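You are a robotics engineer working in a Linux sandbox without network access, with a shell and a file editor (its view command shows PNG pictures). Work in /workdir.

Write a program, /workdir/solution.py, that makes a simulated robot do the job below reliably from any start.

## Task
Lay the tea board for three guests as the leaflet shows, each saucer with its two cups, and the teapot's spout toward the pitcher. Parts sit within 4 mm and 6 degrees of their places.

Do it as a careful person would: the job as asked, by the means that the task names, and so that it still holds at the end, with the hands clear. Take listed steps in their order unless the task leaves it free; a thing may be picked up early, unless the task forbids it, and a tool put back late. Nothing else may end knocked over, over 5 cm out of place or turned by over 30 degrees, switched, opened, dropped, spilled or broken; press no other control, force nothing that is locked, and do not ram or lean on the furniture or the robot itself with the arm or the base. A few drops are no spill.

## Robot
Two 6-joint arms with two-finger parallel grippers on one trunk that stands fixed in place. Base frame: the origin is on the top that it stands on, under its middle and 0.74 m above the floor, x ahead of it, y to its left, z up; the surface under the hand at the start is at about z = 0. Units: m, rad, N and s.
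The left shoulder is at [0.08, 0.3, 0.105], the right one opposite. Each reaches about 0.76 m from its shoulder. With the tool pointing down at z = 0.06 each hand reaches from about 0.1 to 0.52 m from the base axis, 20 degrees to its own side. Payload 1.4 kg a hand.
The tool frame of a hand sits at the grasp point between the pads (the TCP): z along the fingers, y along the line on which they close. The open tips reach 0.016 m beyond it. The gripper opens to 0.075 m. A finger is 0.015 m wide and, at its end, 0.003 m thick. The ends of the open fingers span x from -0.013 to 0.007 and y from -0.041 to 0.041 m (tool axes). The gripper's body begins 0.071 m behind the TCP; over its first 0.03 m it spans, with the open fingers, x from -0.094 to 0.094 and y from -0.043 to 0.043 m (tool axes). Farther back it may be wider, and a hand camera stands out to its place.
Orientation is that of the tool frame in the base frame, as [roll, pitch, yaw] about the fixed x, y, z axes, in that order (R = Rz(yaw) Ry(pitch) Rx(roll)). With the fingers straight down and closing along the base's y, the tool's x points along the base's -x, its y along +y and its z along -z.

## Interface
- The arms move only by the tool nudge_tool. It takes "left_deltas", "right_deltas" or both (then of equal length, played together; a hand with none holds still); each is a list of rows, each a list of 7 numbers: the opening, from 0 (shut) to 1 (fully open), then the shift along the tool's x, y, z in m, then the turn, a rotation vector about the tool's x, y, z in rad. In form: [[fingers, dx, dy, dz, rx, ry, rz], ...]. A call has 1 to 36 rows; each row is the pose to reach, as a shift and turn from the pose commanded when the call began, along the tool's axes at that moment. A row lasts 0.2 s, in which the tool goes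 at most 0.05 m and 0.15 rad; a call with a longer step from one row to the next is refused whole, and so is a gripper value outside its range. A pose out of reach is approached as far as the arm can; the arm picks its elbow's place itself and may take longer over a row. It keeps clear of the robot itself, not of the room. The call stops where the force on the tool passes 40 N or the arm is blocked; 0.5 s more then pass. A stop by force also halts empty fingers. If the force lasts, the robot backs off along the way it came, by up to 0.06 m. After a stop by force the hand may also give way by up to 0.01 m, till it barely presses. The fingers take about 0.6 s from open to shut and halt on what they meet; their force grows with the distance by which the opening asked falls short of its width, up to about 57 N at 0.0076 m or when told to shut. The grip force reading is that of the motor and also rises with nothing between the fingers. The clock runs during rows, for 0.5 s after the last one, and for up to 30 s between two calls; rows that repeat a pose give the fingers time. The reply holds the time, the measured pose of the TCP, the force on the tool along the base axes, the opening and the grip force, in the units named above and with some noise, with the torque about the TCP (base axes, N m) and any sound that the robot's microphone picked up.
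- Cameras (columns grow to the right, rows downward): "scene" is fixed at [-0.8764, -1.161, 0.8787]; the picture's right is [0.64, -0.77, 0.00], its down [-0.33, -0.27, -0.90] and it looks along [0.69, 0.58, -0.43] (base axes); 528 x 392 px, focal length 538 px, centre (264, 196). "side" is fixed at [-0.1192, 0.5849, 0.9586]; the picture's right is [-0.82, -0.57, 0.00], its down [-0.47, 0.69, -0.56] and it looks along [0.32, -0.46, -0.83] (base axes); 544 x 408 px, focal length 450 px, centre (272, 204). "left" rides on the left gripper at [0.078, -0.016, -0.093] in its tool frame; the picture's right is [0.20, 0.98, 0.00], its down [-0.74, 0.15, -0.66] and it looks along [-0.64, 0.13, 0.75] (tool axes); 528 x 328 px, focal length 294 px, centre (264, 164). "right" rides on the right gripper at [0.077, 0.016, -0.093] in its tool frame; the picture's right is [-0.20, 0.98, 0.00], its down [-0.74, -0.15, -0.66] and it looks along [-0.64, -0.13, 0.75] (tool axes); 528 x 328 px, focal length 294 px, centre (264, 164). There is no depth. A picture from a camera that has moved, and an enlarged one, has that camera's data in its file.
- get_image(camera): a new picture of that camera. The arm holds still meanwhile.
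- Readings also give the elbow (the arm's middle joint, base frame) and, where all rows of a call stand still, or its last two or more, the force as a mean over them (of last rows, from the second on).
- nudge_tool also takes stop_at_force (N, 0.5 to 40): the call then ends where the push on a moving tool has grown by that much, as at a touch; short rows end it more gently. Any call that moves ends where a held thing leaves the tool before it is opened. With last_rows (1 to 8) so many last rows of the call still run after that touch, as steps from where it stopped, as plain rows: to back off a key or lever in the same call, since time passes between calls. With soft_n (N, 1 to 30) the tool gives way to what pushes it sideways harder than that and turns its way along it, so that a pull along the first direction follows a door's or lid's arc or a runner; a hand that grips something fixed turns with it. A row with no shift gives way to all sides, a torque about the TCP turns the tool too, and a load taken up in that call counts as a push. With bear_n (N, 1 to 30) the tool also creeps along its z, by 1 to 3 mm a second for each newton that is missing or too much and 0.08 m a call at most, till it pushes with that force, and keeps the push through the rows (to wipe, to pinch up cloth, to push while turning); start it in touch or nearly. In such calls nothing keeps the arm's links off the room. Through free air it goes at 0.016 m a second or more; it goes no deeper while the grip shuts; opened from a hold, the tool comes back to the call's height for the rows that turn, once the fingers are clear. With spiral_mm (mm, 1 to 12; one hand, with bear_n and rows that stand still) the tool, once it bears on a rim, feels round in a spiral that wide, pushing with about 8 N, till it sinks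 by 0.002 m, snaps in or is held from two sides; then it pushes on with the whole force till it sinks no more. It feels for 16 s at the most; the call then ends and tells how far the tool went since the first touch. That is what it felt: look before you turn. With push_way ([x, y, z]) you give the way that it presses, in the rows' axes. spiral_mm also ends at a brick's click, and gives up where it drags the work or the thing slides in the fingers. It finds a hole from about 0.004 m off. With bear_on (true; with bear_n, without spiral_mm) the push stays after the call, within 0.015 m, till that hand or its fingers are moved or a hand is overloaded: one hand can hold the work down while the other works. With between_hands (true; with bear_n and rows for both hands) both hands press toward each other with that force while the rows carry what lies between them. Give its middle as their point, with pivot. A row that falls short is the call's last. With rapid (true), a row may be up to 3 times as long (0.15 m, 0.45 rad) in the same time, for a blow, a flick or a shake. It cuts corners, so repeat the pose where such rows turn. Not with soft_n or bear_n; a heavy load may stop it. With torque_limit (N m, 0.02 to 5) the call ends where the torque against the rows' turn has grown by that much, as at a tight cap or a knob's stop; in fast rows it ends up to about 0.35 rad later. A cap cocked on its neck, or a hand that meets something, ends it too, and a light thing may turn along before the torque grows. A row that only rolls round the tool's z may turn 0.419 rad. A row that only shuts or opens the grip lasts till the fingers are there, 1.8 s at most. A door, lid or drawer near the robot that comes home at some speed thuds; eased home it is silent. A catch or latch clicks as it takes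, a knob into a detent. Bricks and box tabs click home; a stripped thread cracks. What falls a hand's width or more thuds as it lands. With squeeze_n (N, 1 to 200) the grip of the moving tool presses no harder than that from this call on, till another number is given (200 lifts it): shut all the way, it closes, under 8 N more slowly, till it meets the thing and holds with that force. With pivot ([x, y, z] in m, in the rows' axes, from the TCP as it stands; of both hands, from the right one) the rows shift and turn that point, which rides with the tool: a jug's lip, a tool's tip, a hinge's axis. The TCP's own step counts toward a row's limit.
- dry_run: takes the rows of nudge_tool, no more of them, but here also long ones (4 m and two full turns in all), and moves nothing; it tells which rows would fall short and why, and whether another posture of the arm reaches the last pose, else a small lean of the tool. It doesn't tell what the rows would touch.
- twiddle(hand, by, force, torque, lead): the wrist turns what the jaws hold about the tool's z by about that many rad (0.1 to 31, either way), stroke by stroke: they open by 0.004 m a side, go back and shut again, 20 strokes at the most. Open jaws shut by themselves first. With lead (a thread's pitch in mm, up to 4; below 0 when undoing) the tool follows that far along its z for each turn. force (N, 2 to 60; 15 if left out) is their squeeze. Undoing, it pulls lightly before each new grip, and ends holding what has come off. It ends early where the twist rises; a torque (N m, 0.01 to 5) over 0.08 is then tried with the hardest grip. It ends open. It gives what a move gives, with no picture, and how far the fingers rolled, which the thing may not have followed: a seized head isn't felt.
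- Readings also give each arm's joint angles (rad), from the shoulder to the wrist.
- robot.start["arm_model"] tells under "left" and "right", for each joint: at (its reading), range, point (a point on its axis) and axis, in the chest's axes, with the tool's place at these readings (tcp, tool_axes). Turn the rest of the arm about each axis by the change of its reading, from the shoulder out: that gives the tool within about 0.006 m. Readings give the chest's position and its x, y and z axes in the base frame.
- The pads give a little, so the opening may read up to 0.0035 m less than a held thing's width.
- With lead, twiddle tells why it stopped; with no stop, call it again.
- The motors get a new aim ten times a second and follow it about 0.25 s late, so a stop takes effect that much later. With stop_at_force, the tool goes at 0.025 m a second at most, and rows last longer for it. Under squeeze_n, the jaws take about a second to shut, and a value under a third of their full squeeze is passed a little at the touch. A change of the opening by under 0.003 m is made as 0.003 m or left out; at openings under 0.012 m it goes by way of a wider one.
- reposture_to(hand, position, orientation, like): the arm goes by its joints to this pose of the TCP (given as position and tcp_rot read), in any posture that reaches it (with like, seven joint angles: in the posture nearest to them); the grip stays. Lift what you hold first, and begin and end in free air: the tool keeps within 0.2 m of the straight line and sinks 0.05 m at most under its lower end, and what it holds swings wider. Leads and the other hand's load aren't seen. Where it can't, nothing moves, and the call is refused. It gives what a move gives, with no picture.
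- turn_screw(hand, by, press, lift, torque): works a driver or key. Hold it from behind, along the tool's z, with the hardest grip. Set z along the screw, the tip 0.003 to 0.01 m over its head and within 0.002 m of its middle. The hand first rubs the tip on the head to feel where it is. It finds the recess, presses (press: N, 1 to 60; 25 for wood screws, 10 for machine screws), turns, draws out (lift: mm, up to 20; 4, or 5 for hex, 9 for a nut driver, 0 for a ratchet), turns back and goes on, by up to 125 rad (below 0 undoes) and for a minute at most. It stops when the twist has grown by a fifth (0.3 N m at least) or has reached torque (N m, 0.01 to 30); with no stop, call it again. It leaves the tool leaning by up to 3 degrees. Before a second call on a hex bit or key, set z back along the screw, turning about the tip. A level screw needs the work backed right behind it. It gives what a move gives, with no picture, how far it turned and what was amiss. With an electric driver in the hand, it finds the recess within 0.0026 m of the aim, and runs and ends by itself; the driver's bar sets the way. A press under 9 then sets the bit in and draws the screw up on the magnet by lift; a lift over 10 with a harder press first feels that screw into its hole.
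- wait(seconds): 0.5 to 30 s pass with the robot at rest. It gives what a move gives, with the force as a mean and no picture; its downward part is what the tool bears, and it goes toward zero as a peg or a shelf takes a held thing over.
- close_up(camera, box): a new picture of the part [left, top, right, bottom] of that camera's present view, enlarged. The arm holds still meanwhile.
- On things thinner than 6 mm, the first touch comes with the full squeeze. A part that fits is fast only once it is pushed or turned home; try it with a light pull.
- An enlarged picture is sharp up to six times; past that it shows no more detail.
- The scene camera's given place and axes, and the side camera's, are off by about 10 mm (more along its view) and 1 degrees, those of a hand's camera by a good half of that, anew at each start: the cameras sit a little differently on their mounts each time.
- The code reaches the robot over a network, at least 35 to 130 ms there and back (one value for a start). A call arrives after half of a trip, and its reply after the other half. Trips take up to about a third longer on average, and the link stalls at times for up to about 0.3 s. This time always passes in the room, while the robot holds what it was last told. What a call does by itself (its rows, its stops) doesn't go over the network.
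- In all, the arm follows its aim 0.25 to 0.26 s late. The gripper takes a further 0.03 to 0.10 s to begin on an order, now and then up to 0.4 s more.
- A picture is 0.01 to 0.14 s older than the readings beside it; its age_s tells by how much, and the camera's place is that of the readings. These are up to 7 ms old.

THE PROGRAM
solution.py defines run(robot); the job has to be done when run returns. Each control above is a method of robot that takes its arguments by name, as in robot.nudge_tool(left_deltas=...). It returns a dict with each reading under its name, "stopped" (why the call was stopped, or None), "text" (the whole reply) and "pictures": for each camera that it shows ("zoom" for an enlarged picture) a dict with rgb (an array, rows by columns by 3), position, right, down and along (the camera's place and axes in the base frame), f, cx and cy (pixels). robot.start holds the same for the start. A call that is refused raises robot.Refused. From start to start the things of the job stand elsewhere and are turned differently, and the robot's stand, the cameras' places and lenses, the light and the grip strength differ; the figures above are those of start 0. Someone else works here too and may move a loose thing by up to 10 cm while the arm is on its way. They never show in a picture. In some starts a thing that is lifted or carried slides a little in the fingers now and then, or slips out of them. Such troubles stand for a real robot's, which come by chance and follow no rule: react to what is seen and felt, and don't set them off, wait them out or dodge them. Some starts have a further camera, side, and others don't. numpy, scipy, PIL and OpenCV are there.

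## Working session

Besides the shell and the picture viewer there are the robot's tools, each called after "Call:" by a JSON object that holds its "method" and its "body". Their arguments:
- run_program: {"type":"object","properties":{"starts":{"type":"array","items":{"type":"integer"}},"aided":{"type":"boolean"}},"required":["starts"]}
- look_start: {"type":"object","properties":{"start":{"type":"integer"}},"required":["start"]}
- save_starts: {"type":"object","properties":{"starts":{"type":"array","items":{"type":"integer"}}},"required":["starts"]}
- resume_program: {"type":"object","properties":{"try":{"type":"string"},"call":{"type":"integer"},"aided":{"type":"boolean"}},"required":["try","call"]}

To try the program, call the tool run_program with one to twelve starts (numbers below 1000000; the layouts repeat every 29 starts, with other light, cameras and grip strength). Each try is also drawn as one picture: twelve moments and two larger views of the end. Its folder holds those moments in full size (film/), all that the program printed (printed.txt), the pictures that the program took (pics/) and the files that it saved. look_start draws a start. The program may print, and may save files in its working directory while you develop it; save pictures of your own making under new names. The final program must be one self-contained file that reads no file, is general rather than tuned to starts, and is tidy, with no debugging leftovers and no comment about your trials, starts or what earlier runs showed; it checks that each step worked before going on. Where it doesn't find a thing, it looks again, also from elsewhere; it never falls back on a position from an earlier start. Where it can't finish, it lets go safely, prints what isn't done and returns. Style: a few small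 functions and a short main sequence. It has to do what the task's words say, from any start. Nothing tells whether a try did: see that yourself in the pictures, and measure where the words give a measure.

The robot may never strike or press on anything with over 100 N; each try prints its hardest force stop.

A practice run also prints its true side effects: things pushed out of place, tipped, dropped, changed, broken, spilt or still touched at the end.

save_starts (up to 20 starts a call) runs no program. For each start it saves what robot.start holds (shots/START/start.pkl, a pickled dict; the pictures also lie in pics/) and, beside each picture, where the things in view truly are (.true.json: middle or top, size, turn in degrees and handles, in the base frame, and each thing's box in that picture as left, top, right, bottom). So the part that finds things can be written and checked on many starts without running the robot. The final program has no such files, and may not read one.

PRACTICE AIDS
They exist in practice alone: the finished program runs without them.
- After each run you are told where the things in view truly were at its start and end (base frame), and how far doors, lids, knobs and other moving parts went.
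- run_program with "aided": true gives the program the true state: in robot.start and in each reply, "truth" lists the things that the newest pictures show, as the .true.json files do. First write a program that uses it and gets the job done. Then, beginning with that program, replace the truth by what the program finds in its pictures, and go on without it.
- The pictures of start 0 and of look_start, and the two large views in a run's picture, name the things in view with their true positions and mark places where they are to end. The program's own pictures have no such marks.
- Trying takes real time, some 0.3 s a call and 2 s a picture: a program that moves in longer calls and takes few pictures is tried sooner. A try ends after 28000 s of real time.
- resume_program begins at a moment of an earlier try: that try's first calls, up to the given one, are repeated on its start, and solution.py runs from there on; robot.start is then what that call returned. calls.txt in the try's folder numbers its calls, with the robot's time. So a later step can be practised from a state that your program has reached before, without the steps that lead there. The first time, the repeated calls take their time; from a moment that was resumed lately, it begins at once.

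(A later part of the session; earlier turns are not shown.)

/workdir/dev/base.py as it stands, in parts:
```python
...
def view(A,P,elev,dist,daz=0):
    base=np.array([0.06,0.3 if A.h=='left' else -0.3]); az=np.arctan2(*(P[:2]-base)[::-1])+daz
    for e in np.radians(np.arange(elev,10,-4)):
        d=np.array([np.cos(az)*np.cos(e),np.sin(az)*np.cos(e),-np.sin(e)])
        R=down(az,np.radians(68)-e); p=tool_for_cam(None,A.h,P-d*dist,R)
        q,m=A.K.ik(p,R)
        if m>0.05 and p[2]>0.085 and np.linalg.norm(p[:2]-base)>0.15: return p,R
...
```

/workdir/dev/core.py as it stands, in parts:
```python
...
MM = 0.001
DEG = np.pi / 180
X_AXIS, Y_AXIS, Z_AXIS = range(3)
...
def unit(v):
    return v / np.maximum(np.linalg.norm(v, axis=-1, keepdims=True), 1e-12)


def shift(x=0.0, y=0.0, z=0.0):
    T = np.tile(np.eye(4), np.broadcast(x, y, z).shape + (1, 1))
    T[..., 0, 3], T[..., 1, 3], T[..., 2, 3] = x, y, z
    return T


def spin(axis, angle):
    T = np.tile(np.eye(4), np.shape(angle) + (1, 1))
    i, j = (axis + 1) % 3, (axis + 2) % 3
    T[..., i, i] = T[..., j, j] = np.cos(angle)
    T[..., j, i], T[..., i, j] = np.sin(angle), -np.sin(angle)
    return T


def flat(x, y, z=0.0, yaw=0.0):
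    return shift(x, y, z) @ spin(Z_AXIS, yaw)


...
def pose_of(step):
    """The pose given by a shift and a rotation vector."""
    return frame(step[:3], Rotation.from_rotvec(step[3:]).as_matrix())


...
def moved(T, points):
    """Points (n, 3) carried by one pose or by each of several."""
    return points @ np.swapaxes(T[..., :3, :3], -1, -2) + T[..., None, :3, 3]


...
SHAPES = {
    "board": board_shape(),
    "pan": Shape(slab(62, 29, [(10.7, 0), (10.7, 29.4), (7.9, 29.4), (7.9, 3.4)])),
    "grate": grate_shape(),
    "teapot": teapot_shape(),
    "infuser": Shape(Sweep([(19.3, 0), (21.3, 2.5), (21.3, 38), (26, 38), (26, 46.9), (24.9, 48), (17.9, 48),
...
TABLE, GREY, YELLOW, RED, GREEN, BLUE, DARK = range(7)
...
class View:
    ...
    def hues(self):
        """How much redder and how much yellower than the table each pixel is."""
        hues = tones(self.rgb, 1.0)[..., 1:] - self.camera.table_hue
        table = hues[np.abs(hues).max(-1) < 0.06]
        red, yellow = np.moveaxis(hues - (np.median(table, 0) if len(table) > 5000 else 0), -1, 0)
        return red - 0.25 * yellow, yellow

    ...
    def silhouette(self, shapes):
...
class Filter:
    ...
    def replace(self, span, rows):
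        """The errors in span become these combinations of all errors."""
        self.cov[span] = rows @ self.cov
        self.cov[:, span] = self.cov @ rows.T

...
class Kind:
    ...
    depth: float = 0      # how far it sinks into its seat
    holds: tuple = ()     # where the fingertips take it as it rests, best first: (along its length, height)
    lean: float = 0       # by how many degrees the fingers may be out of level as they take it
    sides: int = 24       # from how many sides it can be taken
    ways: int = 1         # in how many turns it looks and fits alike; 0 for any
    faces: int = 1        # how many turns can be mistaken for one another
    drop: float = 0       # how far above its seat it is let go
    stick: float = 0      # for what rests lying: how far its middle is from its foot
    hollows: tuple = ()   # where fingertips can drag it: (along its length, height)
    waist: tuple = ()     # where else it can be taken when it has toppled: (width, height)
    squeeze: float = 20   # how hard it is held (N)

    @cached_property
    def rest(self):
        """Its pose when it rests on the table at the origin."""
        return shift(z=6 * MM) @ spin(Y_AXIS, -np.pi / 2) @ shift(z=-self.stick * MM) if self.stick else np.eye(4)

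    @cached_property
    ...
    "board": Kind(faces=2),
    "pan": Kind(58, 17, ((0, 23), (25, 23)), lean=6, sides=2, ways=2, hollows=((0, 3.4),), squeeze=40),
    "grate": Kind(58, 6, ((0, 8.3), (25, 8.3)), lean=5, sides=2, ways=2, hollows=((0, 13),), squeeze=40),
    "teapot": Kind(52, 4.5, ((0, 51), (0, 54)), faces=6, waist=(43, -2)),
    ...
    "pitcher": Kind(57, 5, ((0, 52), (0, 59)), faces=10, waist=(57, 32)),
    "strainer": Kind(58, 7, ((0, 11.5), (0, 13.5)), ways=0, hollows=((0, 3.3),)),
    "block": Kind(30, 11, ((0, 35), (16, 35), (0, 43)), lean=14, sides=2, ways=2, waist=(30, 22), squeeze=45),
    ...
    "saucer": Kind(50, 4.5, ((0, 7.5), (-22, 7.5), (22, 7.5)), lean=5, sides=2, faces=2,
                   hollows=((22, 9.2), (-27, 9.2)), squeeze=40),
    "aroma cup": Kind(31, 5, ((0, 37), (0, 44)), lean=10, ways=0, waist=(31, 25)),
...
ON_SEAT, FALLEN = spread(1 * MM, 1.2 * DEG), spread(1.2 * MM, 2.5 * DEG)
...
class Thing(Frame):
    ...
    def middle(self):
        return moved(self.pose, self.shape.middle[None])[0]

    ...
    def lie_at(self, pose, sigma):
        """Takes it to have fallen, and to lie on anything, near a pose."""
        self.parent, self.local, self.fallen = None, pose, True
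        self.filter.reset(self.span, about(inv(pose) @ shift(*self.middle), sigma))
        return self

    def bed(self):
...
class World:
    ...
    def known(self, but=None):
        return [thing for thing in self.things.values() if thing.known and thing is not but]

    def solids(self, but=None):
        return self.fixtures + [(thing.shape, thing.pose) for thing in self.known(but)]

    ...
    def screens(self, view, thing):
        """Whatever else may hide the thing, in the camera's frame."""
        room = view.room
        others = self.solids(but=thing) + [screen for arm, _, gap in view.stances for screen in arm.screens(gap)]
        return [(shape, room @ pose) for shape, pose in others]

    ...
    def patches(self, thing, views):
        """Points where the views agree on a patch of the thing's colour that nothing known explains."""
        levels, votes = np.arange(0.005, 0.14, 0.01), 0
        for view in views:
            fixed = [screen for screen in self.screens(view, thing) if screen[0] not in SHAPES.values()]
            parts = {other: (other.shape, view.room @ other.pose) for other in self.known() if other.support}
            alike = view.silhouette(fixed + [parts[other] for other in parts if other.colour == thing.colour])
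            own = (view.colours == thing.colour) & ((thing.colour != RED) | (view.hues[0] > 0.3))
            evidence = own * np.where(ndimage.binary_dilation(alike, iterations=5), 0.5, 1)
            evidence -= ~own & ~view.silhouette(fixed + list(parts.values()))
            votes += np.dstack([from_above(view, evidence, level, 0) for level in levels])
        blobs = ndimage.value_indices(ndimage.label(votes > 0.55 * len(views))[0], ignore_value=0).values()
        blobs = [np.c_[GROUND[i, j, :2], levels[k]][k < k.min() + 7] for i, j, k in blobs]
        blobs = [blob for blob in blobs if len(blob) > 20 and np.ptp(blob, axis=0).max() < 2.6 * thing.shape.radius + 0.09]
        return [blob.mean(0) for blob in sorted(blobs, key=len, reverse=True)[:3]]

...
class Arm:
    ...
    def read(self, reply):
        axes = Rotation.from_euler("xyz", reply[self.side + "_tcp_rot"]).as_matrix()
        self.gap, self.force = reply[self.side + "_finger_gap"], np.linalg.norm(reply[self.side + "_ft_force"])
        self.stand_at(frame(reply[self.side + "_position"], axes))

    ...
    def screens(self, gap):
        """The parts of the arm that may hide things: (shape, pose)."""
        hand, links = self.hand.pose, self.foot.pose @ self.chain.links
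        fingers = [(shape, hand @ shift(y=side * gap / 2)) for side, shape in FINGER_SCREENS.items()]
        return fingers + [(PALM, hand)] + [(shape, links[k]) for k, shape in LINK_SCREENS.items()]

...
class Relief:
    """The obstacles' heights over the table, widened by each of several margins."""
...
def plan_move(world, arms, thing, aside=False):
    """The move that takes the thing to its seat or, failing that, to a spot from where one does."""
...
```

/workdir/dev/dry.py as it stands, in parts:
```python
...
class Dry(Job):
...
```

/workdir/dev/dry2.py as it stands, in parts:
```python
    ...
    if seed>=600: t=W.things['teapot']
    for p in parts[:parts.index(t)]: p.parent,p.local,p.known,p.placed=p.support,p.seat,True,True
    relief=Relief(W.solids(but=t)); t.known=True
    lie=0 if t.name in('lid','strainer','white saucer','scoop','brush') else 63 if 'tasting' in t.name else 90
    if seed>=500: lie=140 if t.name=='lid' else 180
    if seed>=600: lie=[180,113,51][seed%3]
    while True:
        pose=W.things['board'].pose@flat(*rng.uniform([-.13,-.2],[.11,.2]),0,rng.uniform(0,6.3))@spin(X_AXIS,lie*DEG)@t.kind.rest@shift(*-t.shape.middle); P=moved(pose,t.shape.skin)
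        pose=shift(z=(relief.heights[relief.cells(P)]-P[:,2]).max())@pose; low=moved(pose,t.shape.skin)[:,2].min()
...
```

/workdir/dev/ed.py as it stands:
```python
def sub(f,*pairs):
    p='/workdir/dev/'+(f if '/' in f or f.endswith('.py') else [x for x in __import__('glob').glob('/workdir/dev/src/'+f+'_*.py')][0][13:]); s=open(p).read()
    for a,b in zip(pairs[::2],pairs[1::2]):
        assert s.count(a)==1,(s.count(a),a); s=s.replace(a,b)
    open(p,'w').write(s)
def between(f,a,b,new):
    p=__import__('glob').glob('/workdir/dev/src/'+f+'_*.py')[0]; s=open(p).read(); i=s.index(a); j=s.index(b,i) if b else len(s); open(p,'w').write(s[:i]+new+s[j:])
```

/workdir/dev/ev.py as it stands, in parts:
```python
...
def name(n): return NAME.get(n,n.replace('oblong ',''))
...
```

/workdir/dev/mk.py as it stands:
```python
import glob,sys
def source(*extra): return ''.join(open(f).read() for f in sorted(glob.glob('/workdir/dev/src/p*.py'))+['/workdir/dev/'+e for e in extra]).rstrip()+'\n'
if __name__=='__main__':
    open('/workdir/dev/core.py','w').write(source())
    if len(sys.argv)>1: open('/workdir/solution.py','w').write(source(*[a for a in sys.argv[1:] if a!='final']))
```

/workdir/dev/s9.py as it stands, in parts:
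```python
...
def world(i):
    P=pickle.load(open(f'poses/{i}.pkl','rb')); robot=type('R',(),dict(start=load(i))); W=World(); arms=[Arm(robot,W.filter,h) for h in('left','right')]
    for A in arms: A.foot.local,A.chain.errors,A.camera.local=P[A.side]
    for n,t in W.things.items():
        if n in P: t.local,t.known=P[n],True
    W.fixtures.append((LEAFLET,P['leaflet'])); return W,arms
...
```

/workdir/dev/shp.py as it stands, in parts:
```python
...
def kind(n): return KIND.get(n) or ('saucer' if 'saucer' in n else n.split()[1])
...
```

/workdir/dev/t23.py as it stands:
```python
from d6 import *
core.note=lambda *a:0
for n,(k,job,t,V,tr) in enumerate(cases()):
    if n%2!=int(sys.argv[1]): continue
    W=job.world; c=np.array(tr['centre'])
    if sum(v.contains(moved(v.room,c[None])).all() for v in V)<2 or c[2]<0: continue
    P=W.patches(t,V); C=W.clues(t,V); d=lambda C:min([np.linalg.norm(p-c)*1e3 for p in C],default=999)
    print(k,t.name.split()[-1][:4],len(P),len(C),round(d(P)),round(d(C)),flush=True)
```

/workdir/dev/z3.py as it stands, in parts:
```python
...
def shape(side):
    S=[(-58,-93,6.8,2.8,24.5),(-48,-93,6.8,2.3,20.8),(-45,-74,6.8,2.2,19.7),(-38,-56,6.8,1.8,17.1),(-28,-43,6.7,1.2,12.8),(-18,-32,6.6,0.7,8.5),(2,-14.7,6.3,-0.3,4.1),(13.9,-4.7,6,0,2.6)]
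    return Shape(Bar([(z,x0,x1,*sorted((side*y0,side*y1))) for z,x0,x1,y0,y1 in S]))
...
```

View /workdir/dev/a.png

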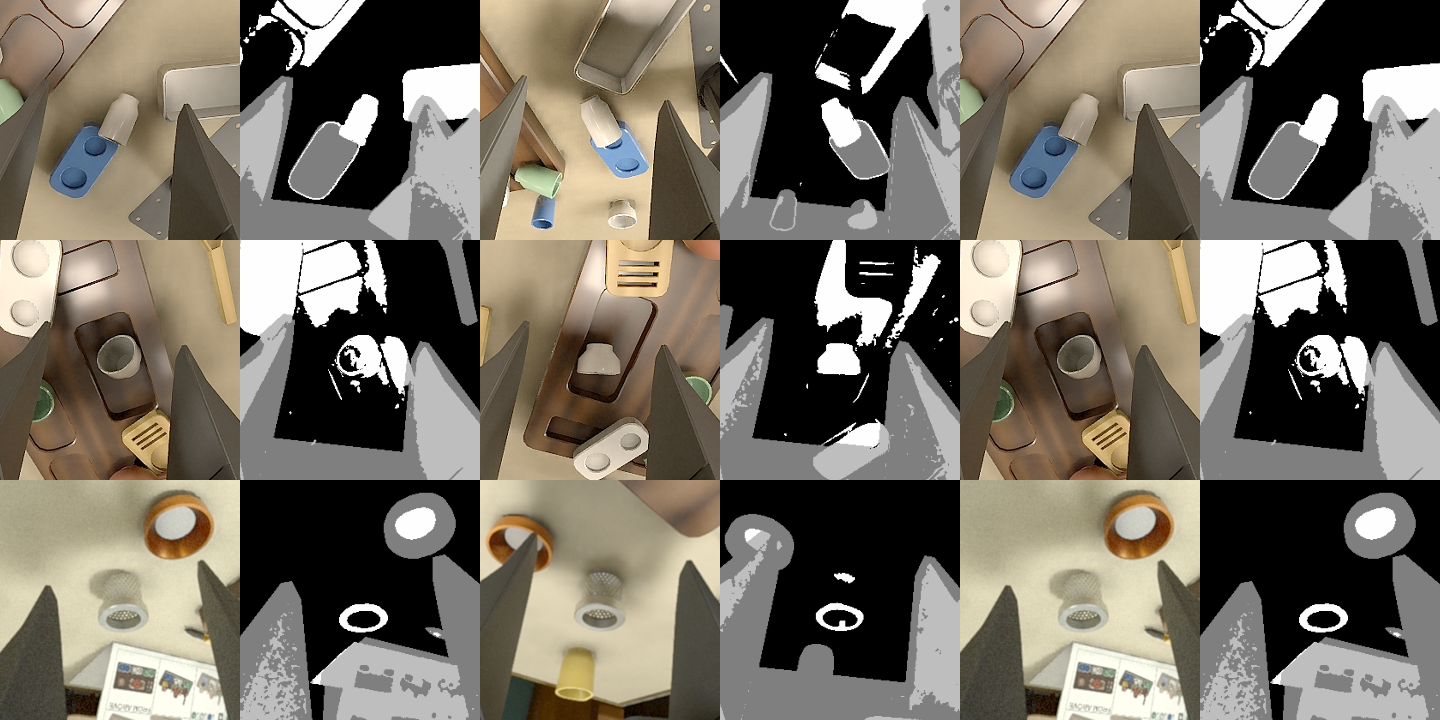

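```bash
cd /workdir/dev; export OMP_NUM_THREADS=1 OPENBLAS_NUM_THREADS=1; python - <<'E'
from ed import *
between('p6','''            fixed = [screen for''','''            votes += np.dstack''','''            hidden = view.silhouette(screen for screen in self.screens(view, thing) if screen[0] not in SHAPES.values())
            parts = {other: (other.shape, view.room @ other.pose) for other in self.known() if other.support}
            alike = view.silhouette(parts[other] for other in parts if other.colour == thing.colour)
            own = (view.colours == thing.colour) & ((thing.colour != RED) | (view.hues[0] > 0.3))
            evidence = own * np.where(ndimage.binary_dilation(alike, iterations=5), 0.5, 1)
            evidence = (evidence - (~own & ~view.silhouette(parts.values()))) * ~hidden
''')
sub('p6','key=len, reverse=True)[:3]]','key=len, reverse=True)[:4]]')
E
python mk.py; (timeout 500 python t23.py 0 > o1.txt 2>&1 &); timeout 500 python t23.py 1 > o2.txt 2>&1; sleep 6; cat o1.txt o2.txt | awk '{p+=$3;c+=$4;n++} $6>22||$5>25{printf "%s; ",$0} END{print "\n",n,p/n,c/n}'; cat dry.py | head -40
```

```text
1028:207 pitc 2 1 24 24; 1031:494 scoo 2 2 38 38; 1036:143 infu 0 0 999 999; 1040:154 infu 0 1 999 7; 1044:251 infu 1 1 29 29; 1046:146 infu 3 3 253 253; 1046:1106 scoo 1 2 31 31; 1038:572 infu 0 1 999 5; 1040:346 stra 0 1 999 6; 1044:259 infu 0 2 999 5; 1049:895 sauc 1 1 24 24; 1049:1031 cup 1 1 25 25; 
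 127 1.34646 1.53543
"""dry.py layouts... : the job's logic and routes without a robot"""
import sys,time,core; from core import *; import s9
np.set_printoptions(precision=0,suppress=True,linewidth=190)
short=lambda n:"".join(w[0] for w in n.split()) if " " in n else n
tilt=lambda G:round(np.arctan2(-G[2,0],-G[2,2])/DEG)
class Dry(Job):
    def __init__(s,W,arms,routes=True,all=False):
        s.world,s.arms,s.busy,s.cameras,s.out,s.routes,s.all,s.n=W,arms,None,[],[],routes,all,0; s.board,*s.parts=W.things.values(); core.note=s.note
        for A in arms: A.q=mirrored(A,PARK); A.gap=.075; A.load=None; A.follow=lambda *p,A=A:setattr(A,'q',p[-1])
    def note(s,tag,*a):
        if tag=='route':
            level=max(len(list(a[2](*leg))) for leg in zip(a[1],a[1][1:]))
            if level>2: s.out.append(f'tight{level}')
        if tag=='trouble': s.out.append(f'!{a[0]}'); raise Missing('stuck')
    def travel(s,arm,q):
        if s.routes: Job.travel(s,arm,q)
    def search(s,t):
        if t.seen_at is None: raise Missing(t.name)
        a=np.arccos(t.up[2].clip(-1,1))/DEG
        if t.name=='teapot':
            to=0 if a<36 else 51 if a<85 else 113 if a<140 else 180; u=t.pose[2,:3]; roll=np.arctan2(u[1],u[0]); roll=np.clip(abs(roll),1.1,2.0)*np.sign(roll)
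            T=spin(Y_AXIS,-to*DEG)@spin(Z_AXIS,-roll); T=spin(Z_AXIS,np.arctan2(*t.up[1::-1])+np.pi)@T; t.local=shift(*t.pose[:2,3],-moved(T,t.shape.skin)[:,2].min())@T; s.out.append(f'[{a:.0f}>{to}]')
        elif 100<a<125 and not t.kind.stick or t.name in('lid','strainer') and 25<a<80:
            T=pose_of(np.r_[0,0,0,unit(np.cross(t.up,[0,0,1]))*(a-(0 if t.name in('lid','strainer') else 63 if 'tasting' in t.name else 90))*DEG])@shift(*-t.middle)@t.pose; t.local=shift(*t.middle[:2],-moved(T,t.shape.skin)[:,2].min())@T
        t.known=True; t.lie_at(t.local,FALLEN) if t.toppled and not t.kind.stick else t.rest_at(t.local,ON_TABLE)
    def free_hand(s): pass
    def advance(s,part,in_turn): s.part=part; Job.advance(s,part,in_turn)
    def drag(s,t,A,p,way): s.out.append(f'DRAG {short(t.name)} {A.side[0]} {way[:2,3]*1e3}'); t.local=way@t.local
    def take(s,t,m):
        A=m.arm; k=m.kind or t.kind; s.n+=1
        if m.spot is not None or m.cost>2.2 or s.all: s.out.append(f"{'' if t is s.part else '('+short(s.part.name)+')'}{'R-'*int(t.toppled)}{short(t.name)}{'>' if m.spot is not None else ':'}{A.side[0]}{m.cost:.1f}/{tilt(t.pose@m.pick)},{tilt((t.target if m.spot is None else m.spot)@m.grip)}")
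        A.gap=k.open_gap; s.travel(A,A.joints(standoff(t.pose@m.pick))); A.q=A.joints(shift(z=t.way_up)@t.pose@m.pick); A.gap=k.width*MM; A.load=t; t.local=inv(m.grip); t.parent=None; t.placed=t.fallen=False; s.grip=m.grip
    def put(s,A):
        t=A.load; s.travel(A,A.joints(shift(z=(t.kind.depth+15)*MM)@t.target@s.grip)); A.load=None; A.gap=t.kind.free_gap; A.q=A.joints(standoff(shift(z=t.kind.drop*MM)@t.target@s.grip)); t.parent,t.local=t.support,t.seat
    def put_aside(s,A,spot):
        t=A.load; s.travel(A,A.joints(shift(z=.02)@spot@s.grip)); A.load=None; A.gap=t.kind.free_gap; A.q=A.joints(standoff(spot@s.grip)); t.local=spot; t.release(None)
if __name__=='__main__':
    for i in map(int,sys.argv[1:]):
        W,arms=s9.world(i); t0=time.time(); job=Dry(W,arms,all=len(sys.argv)==2)
        for t in job.parts:
```

```bash
cd /workdir/dev; export OMP_NUM_THREADS=1 OPENBLAS_NUM_THREADS=1; python - <<'E'
from ed import *
sub('p6','''    hollows: tuple = () ''','''    roll: int = 0         # for what rests lying: by how many quarter turns it has rolled over
    hollows: tuple = () ''')
sub('p6','''        return shift(z=6 * MM) @ spin(Y_AXIS, -np.pi / 2) @ shift(z=-self.stick * MM) if self.stick else np.eye(4)
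''','''        lying = shift(z=6 * MM) @ spin(Y_AXIS, -np.pi / 2) @ flat(0, 0, -self.stick * MM, self.roll * np.pi / 2)
        return lying if self.stick else np.eye(4)
''')
sub('p6','''        self.parent, self.local, self.fallen = None, pose, True
''','''        self.parent, self.local, self.fallen = None, pose, True
        if self.kind.stick:
            self.kind = replace(self.kind, roll=round(np.arctan2(-pose[2, 1], pose[2, 0]) / (np.pi / 2)))
''')
s=open('dry.py').read()
s=s.replace("""        elif 100<a<125 and not t.kind.stick or t.name in('lid','strainer') and 25<a<80:""","""        elif t.name.split()[-1] in('saucer','grate','pan','strainer') and a>25:
            to=0 if a<60 else 90 if a<110 and t.name!='strainer' else 180; s.out.append(f'[{a:.0f}>{to}]')
            T=pose_of(np.r_[0,0,0,unit(np.cross(t.up,[0,0,1]))*(a-to)*DEG])@shift(*-t.middle)@t.pose; t.local=shift(*t.middle[:2],-moved(T,t.shape.skin)[:,2].min())@T
        elif 100<a<125 and not t.kind.stick or t.name in('lid','strainer') and 25<a<80:""")
open('dry.py','w').write(s)
s=open('dry2.py').read()
s=s.replace("""    for p in parts[:parts.index(t)]: p.parent,p.local,p.known,p.placed=p.support,p.seat,True,True
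    relief=Relief(W.solids(but=t)); t.known=True
    lie""","""    if seed>=700: t=W.things[['white saucer','blue saucer','grate','pan','green saucer'][seed%5]]
    if seed>=900: t=W.things['scoop']
    for p in parts[:parts.index(t)]: p.parent,p.local,p.known,p.placed=p.support,p.seat,True,True
    relief=Relief(W.solids(but=t)); t.known=True
    lie""")
s=s.replace("""    while True:
        pose=W.things['board'].pose@flat(*rng.uniform([-.13,-.2],[.11,.2])""","""    if seed>=700: lie=90 if seed<800 else 180
    if seed>=900: lie=[90,180,270][seed%3]
    while True:
        pose=W.things['board'].pose@flat(*rng.uniform([-.13-.1*(seed>=700),-.2-.15*(seed>=700)],[.11,.2+.15*(seed>=700)])""")
open('dry2.py','w').write(s)
E
python mk.py; (timeout 500 python dry2.py 700:712 > o1.txt 2>&1 &); timeout 400 python dry2.py 900:912 > o2.txt 2>&1; timeout 150 python dry2.py 800:805 >> o2.txt 2>&1; cat o1.txt o2.txt | cut -c1-250
```

```text
700 [-142.9  299.4   25.8] white saucer 1 s R-ws>l4.8/10,10 [36>0] ws:l2.0/-35,-35
701 [  84.5 -139.9   50.2] blue saucer 7 s (bs)strainer>r1.9/15,15 (bs)pitcher>r2.0/20,20 R-bs>r4.7/20,20 [36>0] pitcher:r0.8/20,20 strainer:r0.8/20,20 bs:r1.3/0,0
702 [-164.9   56.8   29.6] grate 2 s R-grate>r4.8/-10,-10 [36>0] grate:r0.8/10,10
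703 [34.3  0.2 54.2] pan 2 s R-pan>r5.1/10,10 [36>0] pan:l1.4/40,40
704 [-83.3 -58.3  50.7] green saucer 1 s R-gs>r4.6/10,10 [36>0] gs:r1.4/5,5
705 [-162.1  240.5   25.5] white saucer 1 s R-ws>l4.6/0,0 [36>0] ws:l2.3/-25,-25
706 [-85.1   9.1  59.9] blue saucer 2 s R-bs>l4.7/10,10 [36>0] bs>r2.7/20,20 bs:l1.0/0,0
707 [-187.2 -117.4   29.8] grate 1 s R-grate>r5.0/-20,-20 [36>0] grate:l2.1/40,40
708 [107.6 288.7  43.5] pan 1 s R-pan>r5.2/20,20 [36>0] pan:l1.7/50,50
709 [-49.2 262.8  25.6] green saucer 1 s R-gs>l4.6/0,0 [36>0] gs:l1.9/5,5
710 [-199.4  168.4   26.2] white saucer 2 s R-ws>l5.0/10,10 [36>0] ws>l2.9/5,5 ws:r1.0/5,5
711 [-165.8 -248.6   25.8] blue saucer 2 s R-bs>r4.6/0,0 [36>0] bs:r0.9/25,25
900 [-195.4   66.8   25.9] scoop 3 s (scoop)gs>r5.4/0,0 !no hand can take the scoop FAILED
901 [  -9.1 -295.5    6.2] scoop 2 s !no hand can take the scoop FAILED
902 [  50.2 -311.2   11.1] scoop 1 s !no hand can take the scoop FAILED
903 [ -46.5 -244.6   11.4] scoop 2 s !no hand can take the scoop FAILED
904 [-6.5 59.  31.4] scoop 12 s (scoop)block>l2.0/5,5 (scoop)lid>l2.6/35,35 (scoop)infuser>r2.6/40,40 (scoop)teapot>l2.6/-45,-45 (scoop)grate>l2.0/-15,-15 (scoop)pan>l3.8/20,20 !no hand can take the scoop FAILED
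905 [  92.2 -160.    36.3] scoop 2 s scoop>r3.4/5,5 scoop:l2.4/40,-50
906 [-210.9 -100.1   11.6] scoop 1 s !no hand can take the scoop FAILED
907 [-243.3  108.8    6.9] scoop 1 s (scoop)ws>l4.1/0,0 !no hand can take the scoop FAILED
908 [ 35.2 252.4  11.3] scoop 7 s (scoop)gs>l2.4/5,5 (scoop)ws>l2.2/15,15 (scoop)bac>l2.1/20,20 (scoop)block>l2.1/25,25 !no hand can take the scoop FAILED
909 [-182.2 -104.    11.6] scoop 1 s !no hand can take the scoop FAILED
910 [  49.1 -266.8    5.7] scoop 1 s !no hand can take the scoop FAILED
911 [-196.2 -226.    11.1] scoop 2 s scoop>r3.4/15,15 scoop:l2.0/-25,65
800 [-62.1 346.6   7.6] white saucer 1 s !no hand can take the white saucer FAILED
801 [-51.  279.4   6.6] blue saucer 1 s !no hand can take the blue saucer FAILED
802 [ -90.7 -282.3    9.1] grate 1 s !no hand can take the grate FAILED
803 [-57.2 -75.1  40.4] pan 2 s !no hand can take the pan FAILED
804 [  5.5 330.9   7.6] green saucer 1 s !no hand can take the green tasting cup FAILED
```

```bash
cd /workdir/dev; export OMP_NUM_THREADS=1 OPENBLAS_NUM_THREADS=1; python - <<'E'
from ed import *
sub('p6','hollows=((0, 3.4),), squeeze=40)','hollows=((0, 3.4),), waist=(58, 14), squeeze=40)')
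sub('p6','hollows=((0, 13),), squeeze=40)','hollows=((0, 13),), waist=(58, 8), squeeze=40)')
sub('p6','hollows=((0, 3.3),))','hollows=((0, 3.3),), waist=(58, 9.5))')
sub('p6','hollows=((22, 9.2), (-27, 9.2)), squeeze=40)','hollows=((22, 9.2), (-27, 9.2)), waist=(50, 4), squeeze=40)')
E
python mk.py; cat > t24.py <<'E'
from dry import *
for i in (1,5,9):
  for lie in (0,90,180,270):
    W,arms=s9.world(i); parts=list(W.things.values())[1:]; t=W.things['scoop']
    for p in parts[:parts.index(t)]: p.parent,p.local,p.known,p.placed=p.support,p.seat,True,True
    pose=t.pose@spin(Z_AXIS,lie*DEG)
    if lie%180: pose=shift(z=2.5*MM)@pose@shift(z=.069)@spin(X_AXIS,-np.sign(pose[2,1])*-3*DEG)@shift(z=-.069)
    t.lie_at(pose,FALLEN); job=Dry(W,arms,routes=False)
    def note(tag,*a):
        if tag=='plan': print(i,lie,t.kind.roll,round(moved(t.pose,t.shape.skin)[:,2].min()*1e3),[[round(float(c.min()),1) for c in e.values()] for e in a[1:3]],a[3].cost)
    core.note=note; plan_move(W,arms,t)
E
python t24.py;  timeout 250 python dry2.py 800:810 507 515 2>&1 | cut -c1-220
```

```text
1 0 0 0 [[1.3, 1.2], [0.4, 0.5]] 3.3589470361326996
1 90 1 -6 [[1.3, 1.2], [0.4, inf]] 1.9048870271942877
1 180 2 0 [[1.3, 1.2], [inf, inf]] inf
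1 270 -1 -6 [[1.3, 1.2], [inf, 1.3]] inf
5 0 0 0 [[1.1, inf], [0.4, 1.5]] 1.8442039821503529
5 90 1 -6 [[1.1, inf], [0.4, inf]] 3.619251954759254
5 180 2 0 [[1.1, inf], [inf, inf]] inf
5 270 -1 -6 [[1.1, inf], [inf, inf]] inf
9 0 0 0 [[1.8, inf], [0.4, inf]] 2.612896949560623
9 90 1 -6 [[1.8, inf], [inf, inf]] inf
9 180 2 0 [[1.8, inf], [inf, inf]] inf
9 270 -1 -6 [[1.8, inf], [inf, inf]] inf
800 [-62.1 346.6   7.6] white saucer 34 s R-ws>l5.2/20,20 [180>180] R-ws>l5.2/10,10 [180>180] R-ws>l5.2/10,10 [180>180] R-ws>l5.2/10,10 [180>180] R-ws>l5.2/0,0 [180>180] R-ws>l5.2/10,10 [180>180] R-ws>l5.2/10,10 [180>180
801 [-51.  279.4   6.6] blue saucer 33 s R-bs>l5.2/10,10 [180>180] R-bs>l2.3/0,33 [138>180] R-bs>l0.7/10,10 [180>180] R-bs>l2.7/-10,36 [126>180] R-bs>l0.7/10,10 [180>180] R-bs>l2.6/-10,30 [127>180] R-bs>l0.7/10,10 [180>1
802 [ -90.7 -282.3    9.1] grate 58 s R-grate>r5.1/0,0 [180>180] R-grate>r5.1/0,0 [180>180] R-grate>r5.1/0,0 [180>180] R-grate>r5.1/0,0 [180>180] R-grate>r5.1/10,10 [180>180] R-grate>r5.1/10,10 [180>180] R-grate>r5.1/10,
803 [-57.2 -75.1  40.4] pan 48 s R-pan>r5.5/10,10 [180>180] R-pan>r2.1/10,1 [153>180] R-pan>r1.1/0,0 [180>180] R-pan>r2.0/0,-8 [155>180] R-pan>r1.1/-10,-10 [180>180] R-pan>r2.1/10,0 [152>180] R-pan>r1.1/10,10 [180>180] R
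/workdir/dev/core.py:1762: RuntimeWarning: invalid value encountered in arccos
  angle, axes = np.arccos(thing.up[2]), [unit(np.cross(thing.up, [0, 0, 1]))]
/workdir/dev/core.py:1569: RuntimeWarning: invalid value encountered in cast
  cells = np.clip(((points[..., :2] - self.CORNER) / self.CELL + 0.5).astype(int), 0, self.SIZE - 1)
804 [  5.5 330.9   7.6] green saucer 2 s R-gs>l5.4/10,10 [180>180] !no hand can take the green saucer FAILED
805 [-195.5 -220.1    7.6] white saucer 34 s R-ws>r5.3/0,0 [180>180] R-ws>r1.5/10,-7 [162>180] R-ws>r0.7/0,0 [180>180] R-ws>r1.9/0,-26 [153>180] R-ws>r0.8/-10,-10 [180>180] R-ws>r2.5/0,-40 [138>180] R-ws>l1.0/0,0 [180>18
806 [-168.9   31.4    7.5] blue saucer 3 s (bs)ws>l2.2/0,0 !no hand can take the blue saucer FAILED
```

```bash
cd /workdir/dev; ls; wc -l src/*; cat mk.py
```

```text
a.png
a0.png
a1.png
a2.png
a3.png
b.png
base.py
body.pkl
bun2.pkl
bun2.py
bun3.py
bun4.py
bundle.pkl
bundle.py
c.png
cams.pkl
col0.pkl
col1.pkl
core.py
d1.py
d2.py
d3.py
d4.py
d5.py
d6.py
data.py
dbg.py
dbg45.py
dd.py
dry.py
dry2.py
e1.py
e2.py
e3.py
e4.py
e9.py
ed.py
ev.py
f1.pkl
f2.pkl
fg.py
fit.py
fv.py
geo.py
gs.py
hooks.py
init.pkl
kin.py
kin2.py
kin3.py
kinerr.pkl
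lg.sh
m1.py
mk.py
mont.py
o1.txt
o2.txt
opt0.pkl
opt1.pkl
ov.py
poses
probe_body.py
probe_drop.py
probe_env.py
probe_scan.py
probe_self.py
probe_self2.py
probe_servo.py
probe_zoom.py
rb.py
rb2.py
rb3.py
rb4.py
rb5.py
rb6.py
rb7.py
replay.py
rg.sh
rp.py
s1.py
s10.py
s2.py
s3.py
s4.py
s5.py
s6.py
s7.py
s8.py
s9.py
scene0.png
scene18.png
scene27.png
scene9.png
selfb.pkl
shp.py
sol_keep.py
src
src_ctx10
src_ctx11
src_ctx12
src_ctx5
src_ctx6
src_ctx7
src_ctx8
src_ctx9
t1.py
t10.py
t11.py
t12.py
t13.py
t14.py
t15.py
t16.py
t17.py
t18.py
t19.py
t2.py
t20.py
t21.py
t22.py
t23.py
t24.py
t3.py
t4.py
t5.py
t6.py
t7.py
t8.py
t9.py
tab.py
top.py
tr.py
u1.py
u2.py
u3.py
v1.py
v2.py
z1.py
z2.py
z3.py
zv.py
   103 src/p1_math.py
   213 src/p2_shapes.py
    87 src/p2b_models.py
    42 src/p3_kin.py
   181 src/p4_vision.py
   134 src/p5_filter.py
   617 src/p6_world.py
   166 src/p7_arm.py
   286 src/p8_plan.py
   325 src/p9_job.py
  2154 total
import glob,sys
def source(*extra): return ''.join(open(f).read() for f in sorted(glob.glob('/workdir/dev/src/p*.py'))+['/workdir/dev/'+e for e in extra]).rstrip()+'\n'
if __name__=='__main__':
    open('/workdir/dev/core.py','w').write(source())
    if len(sys.argv)>1: open('/workdir/solution.py','w').write(source(*[a for a in sys.argv[1:] if a!='final']))
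!! run_program runs ALL (up to 12) starts concurrently; limit = my 2 CPUs / 4 GB. Use 8-10 starts per call.
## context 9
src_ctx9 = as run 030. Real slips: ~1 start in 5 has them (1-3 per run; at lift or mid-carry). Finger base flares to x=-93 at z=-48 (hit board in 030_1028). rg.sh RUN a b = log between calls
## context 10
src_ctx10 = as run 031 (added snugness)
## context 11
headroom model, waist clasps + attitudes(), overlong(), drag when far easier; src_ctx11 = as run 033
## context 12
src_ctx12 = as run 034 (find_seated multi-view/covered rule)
```

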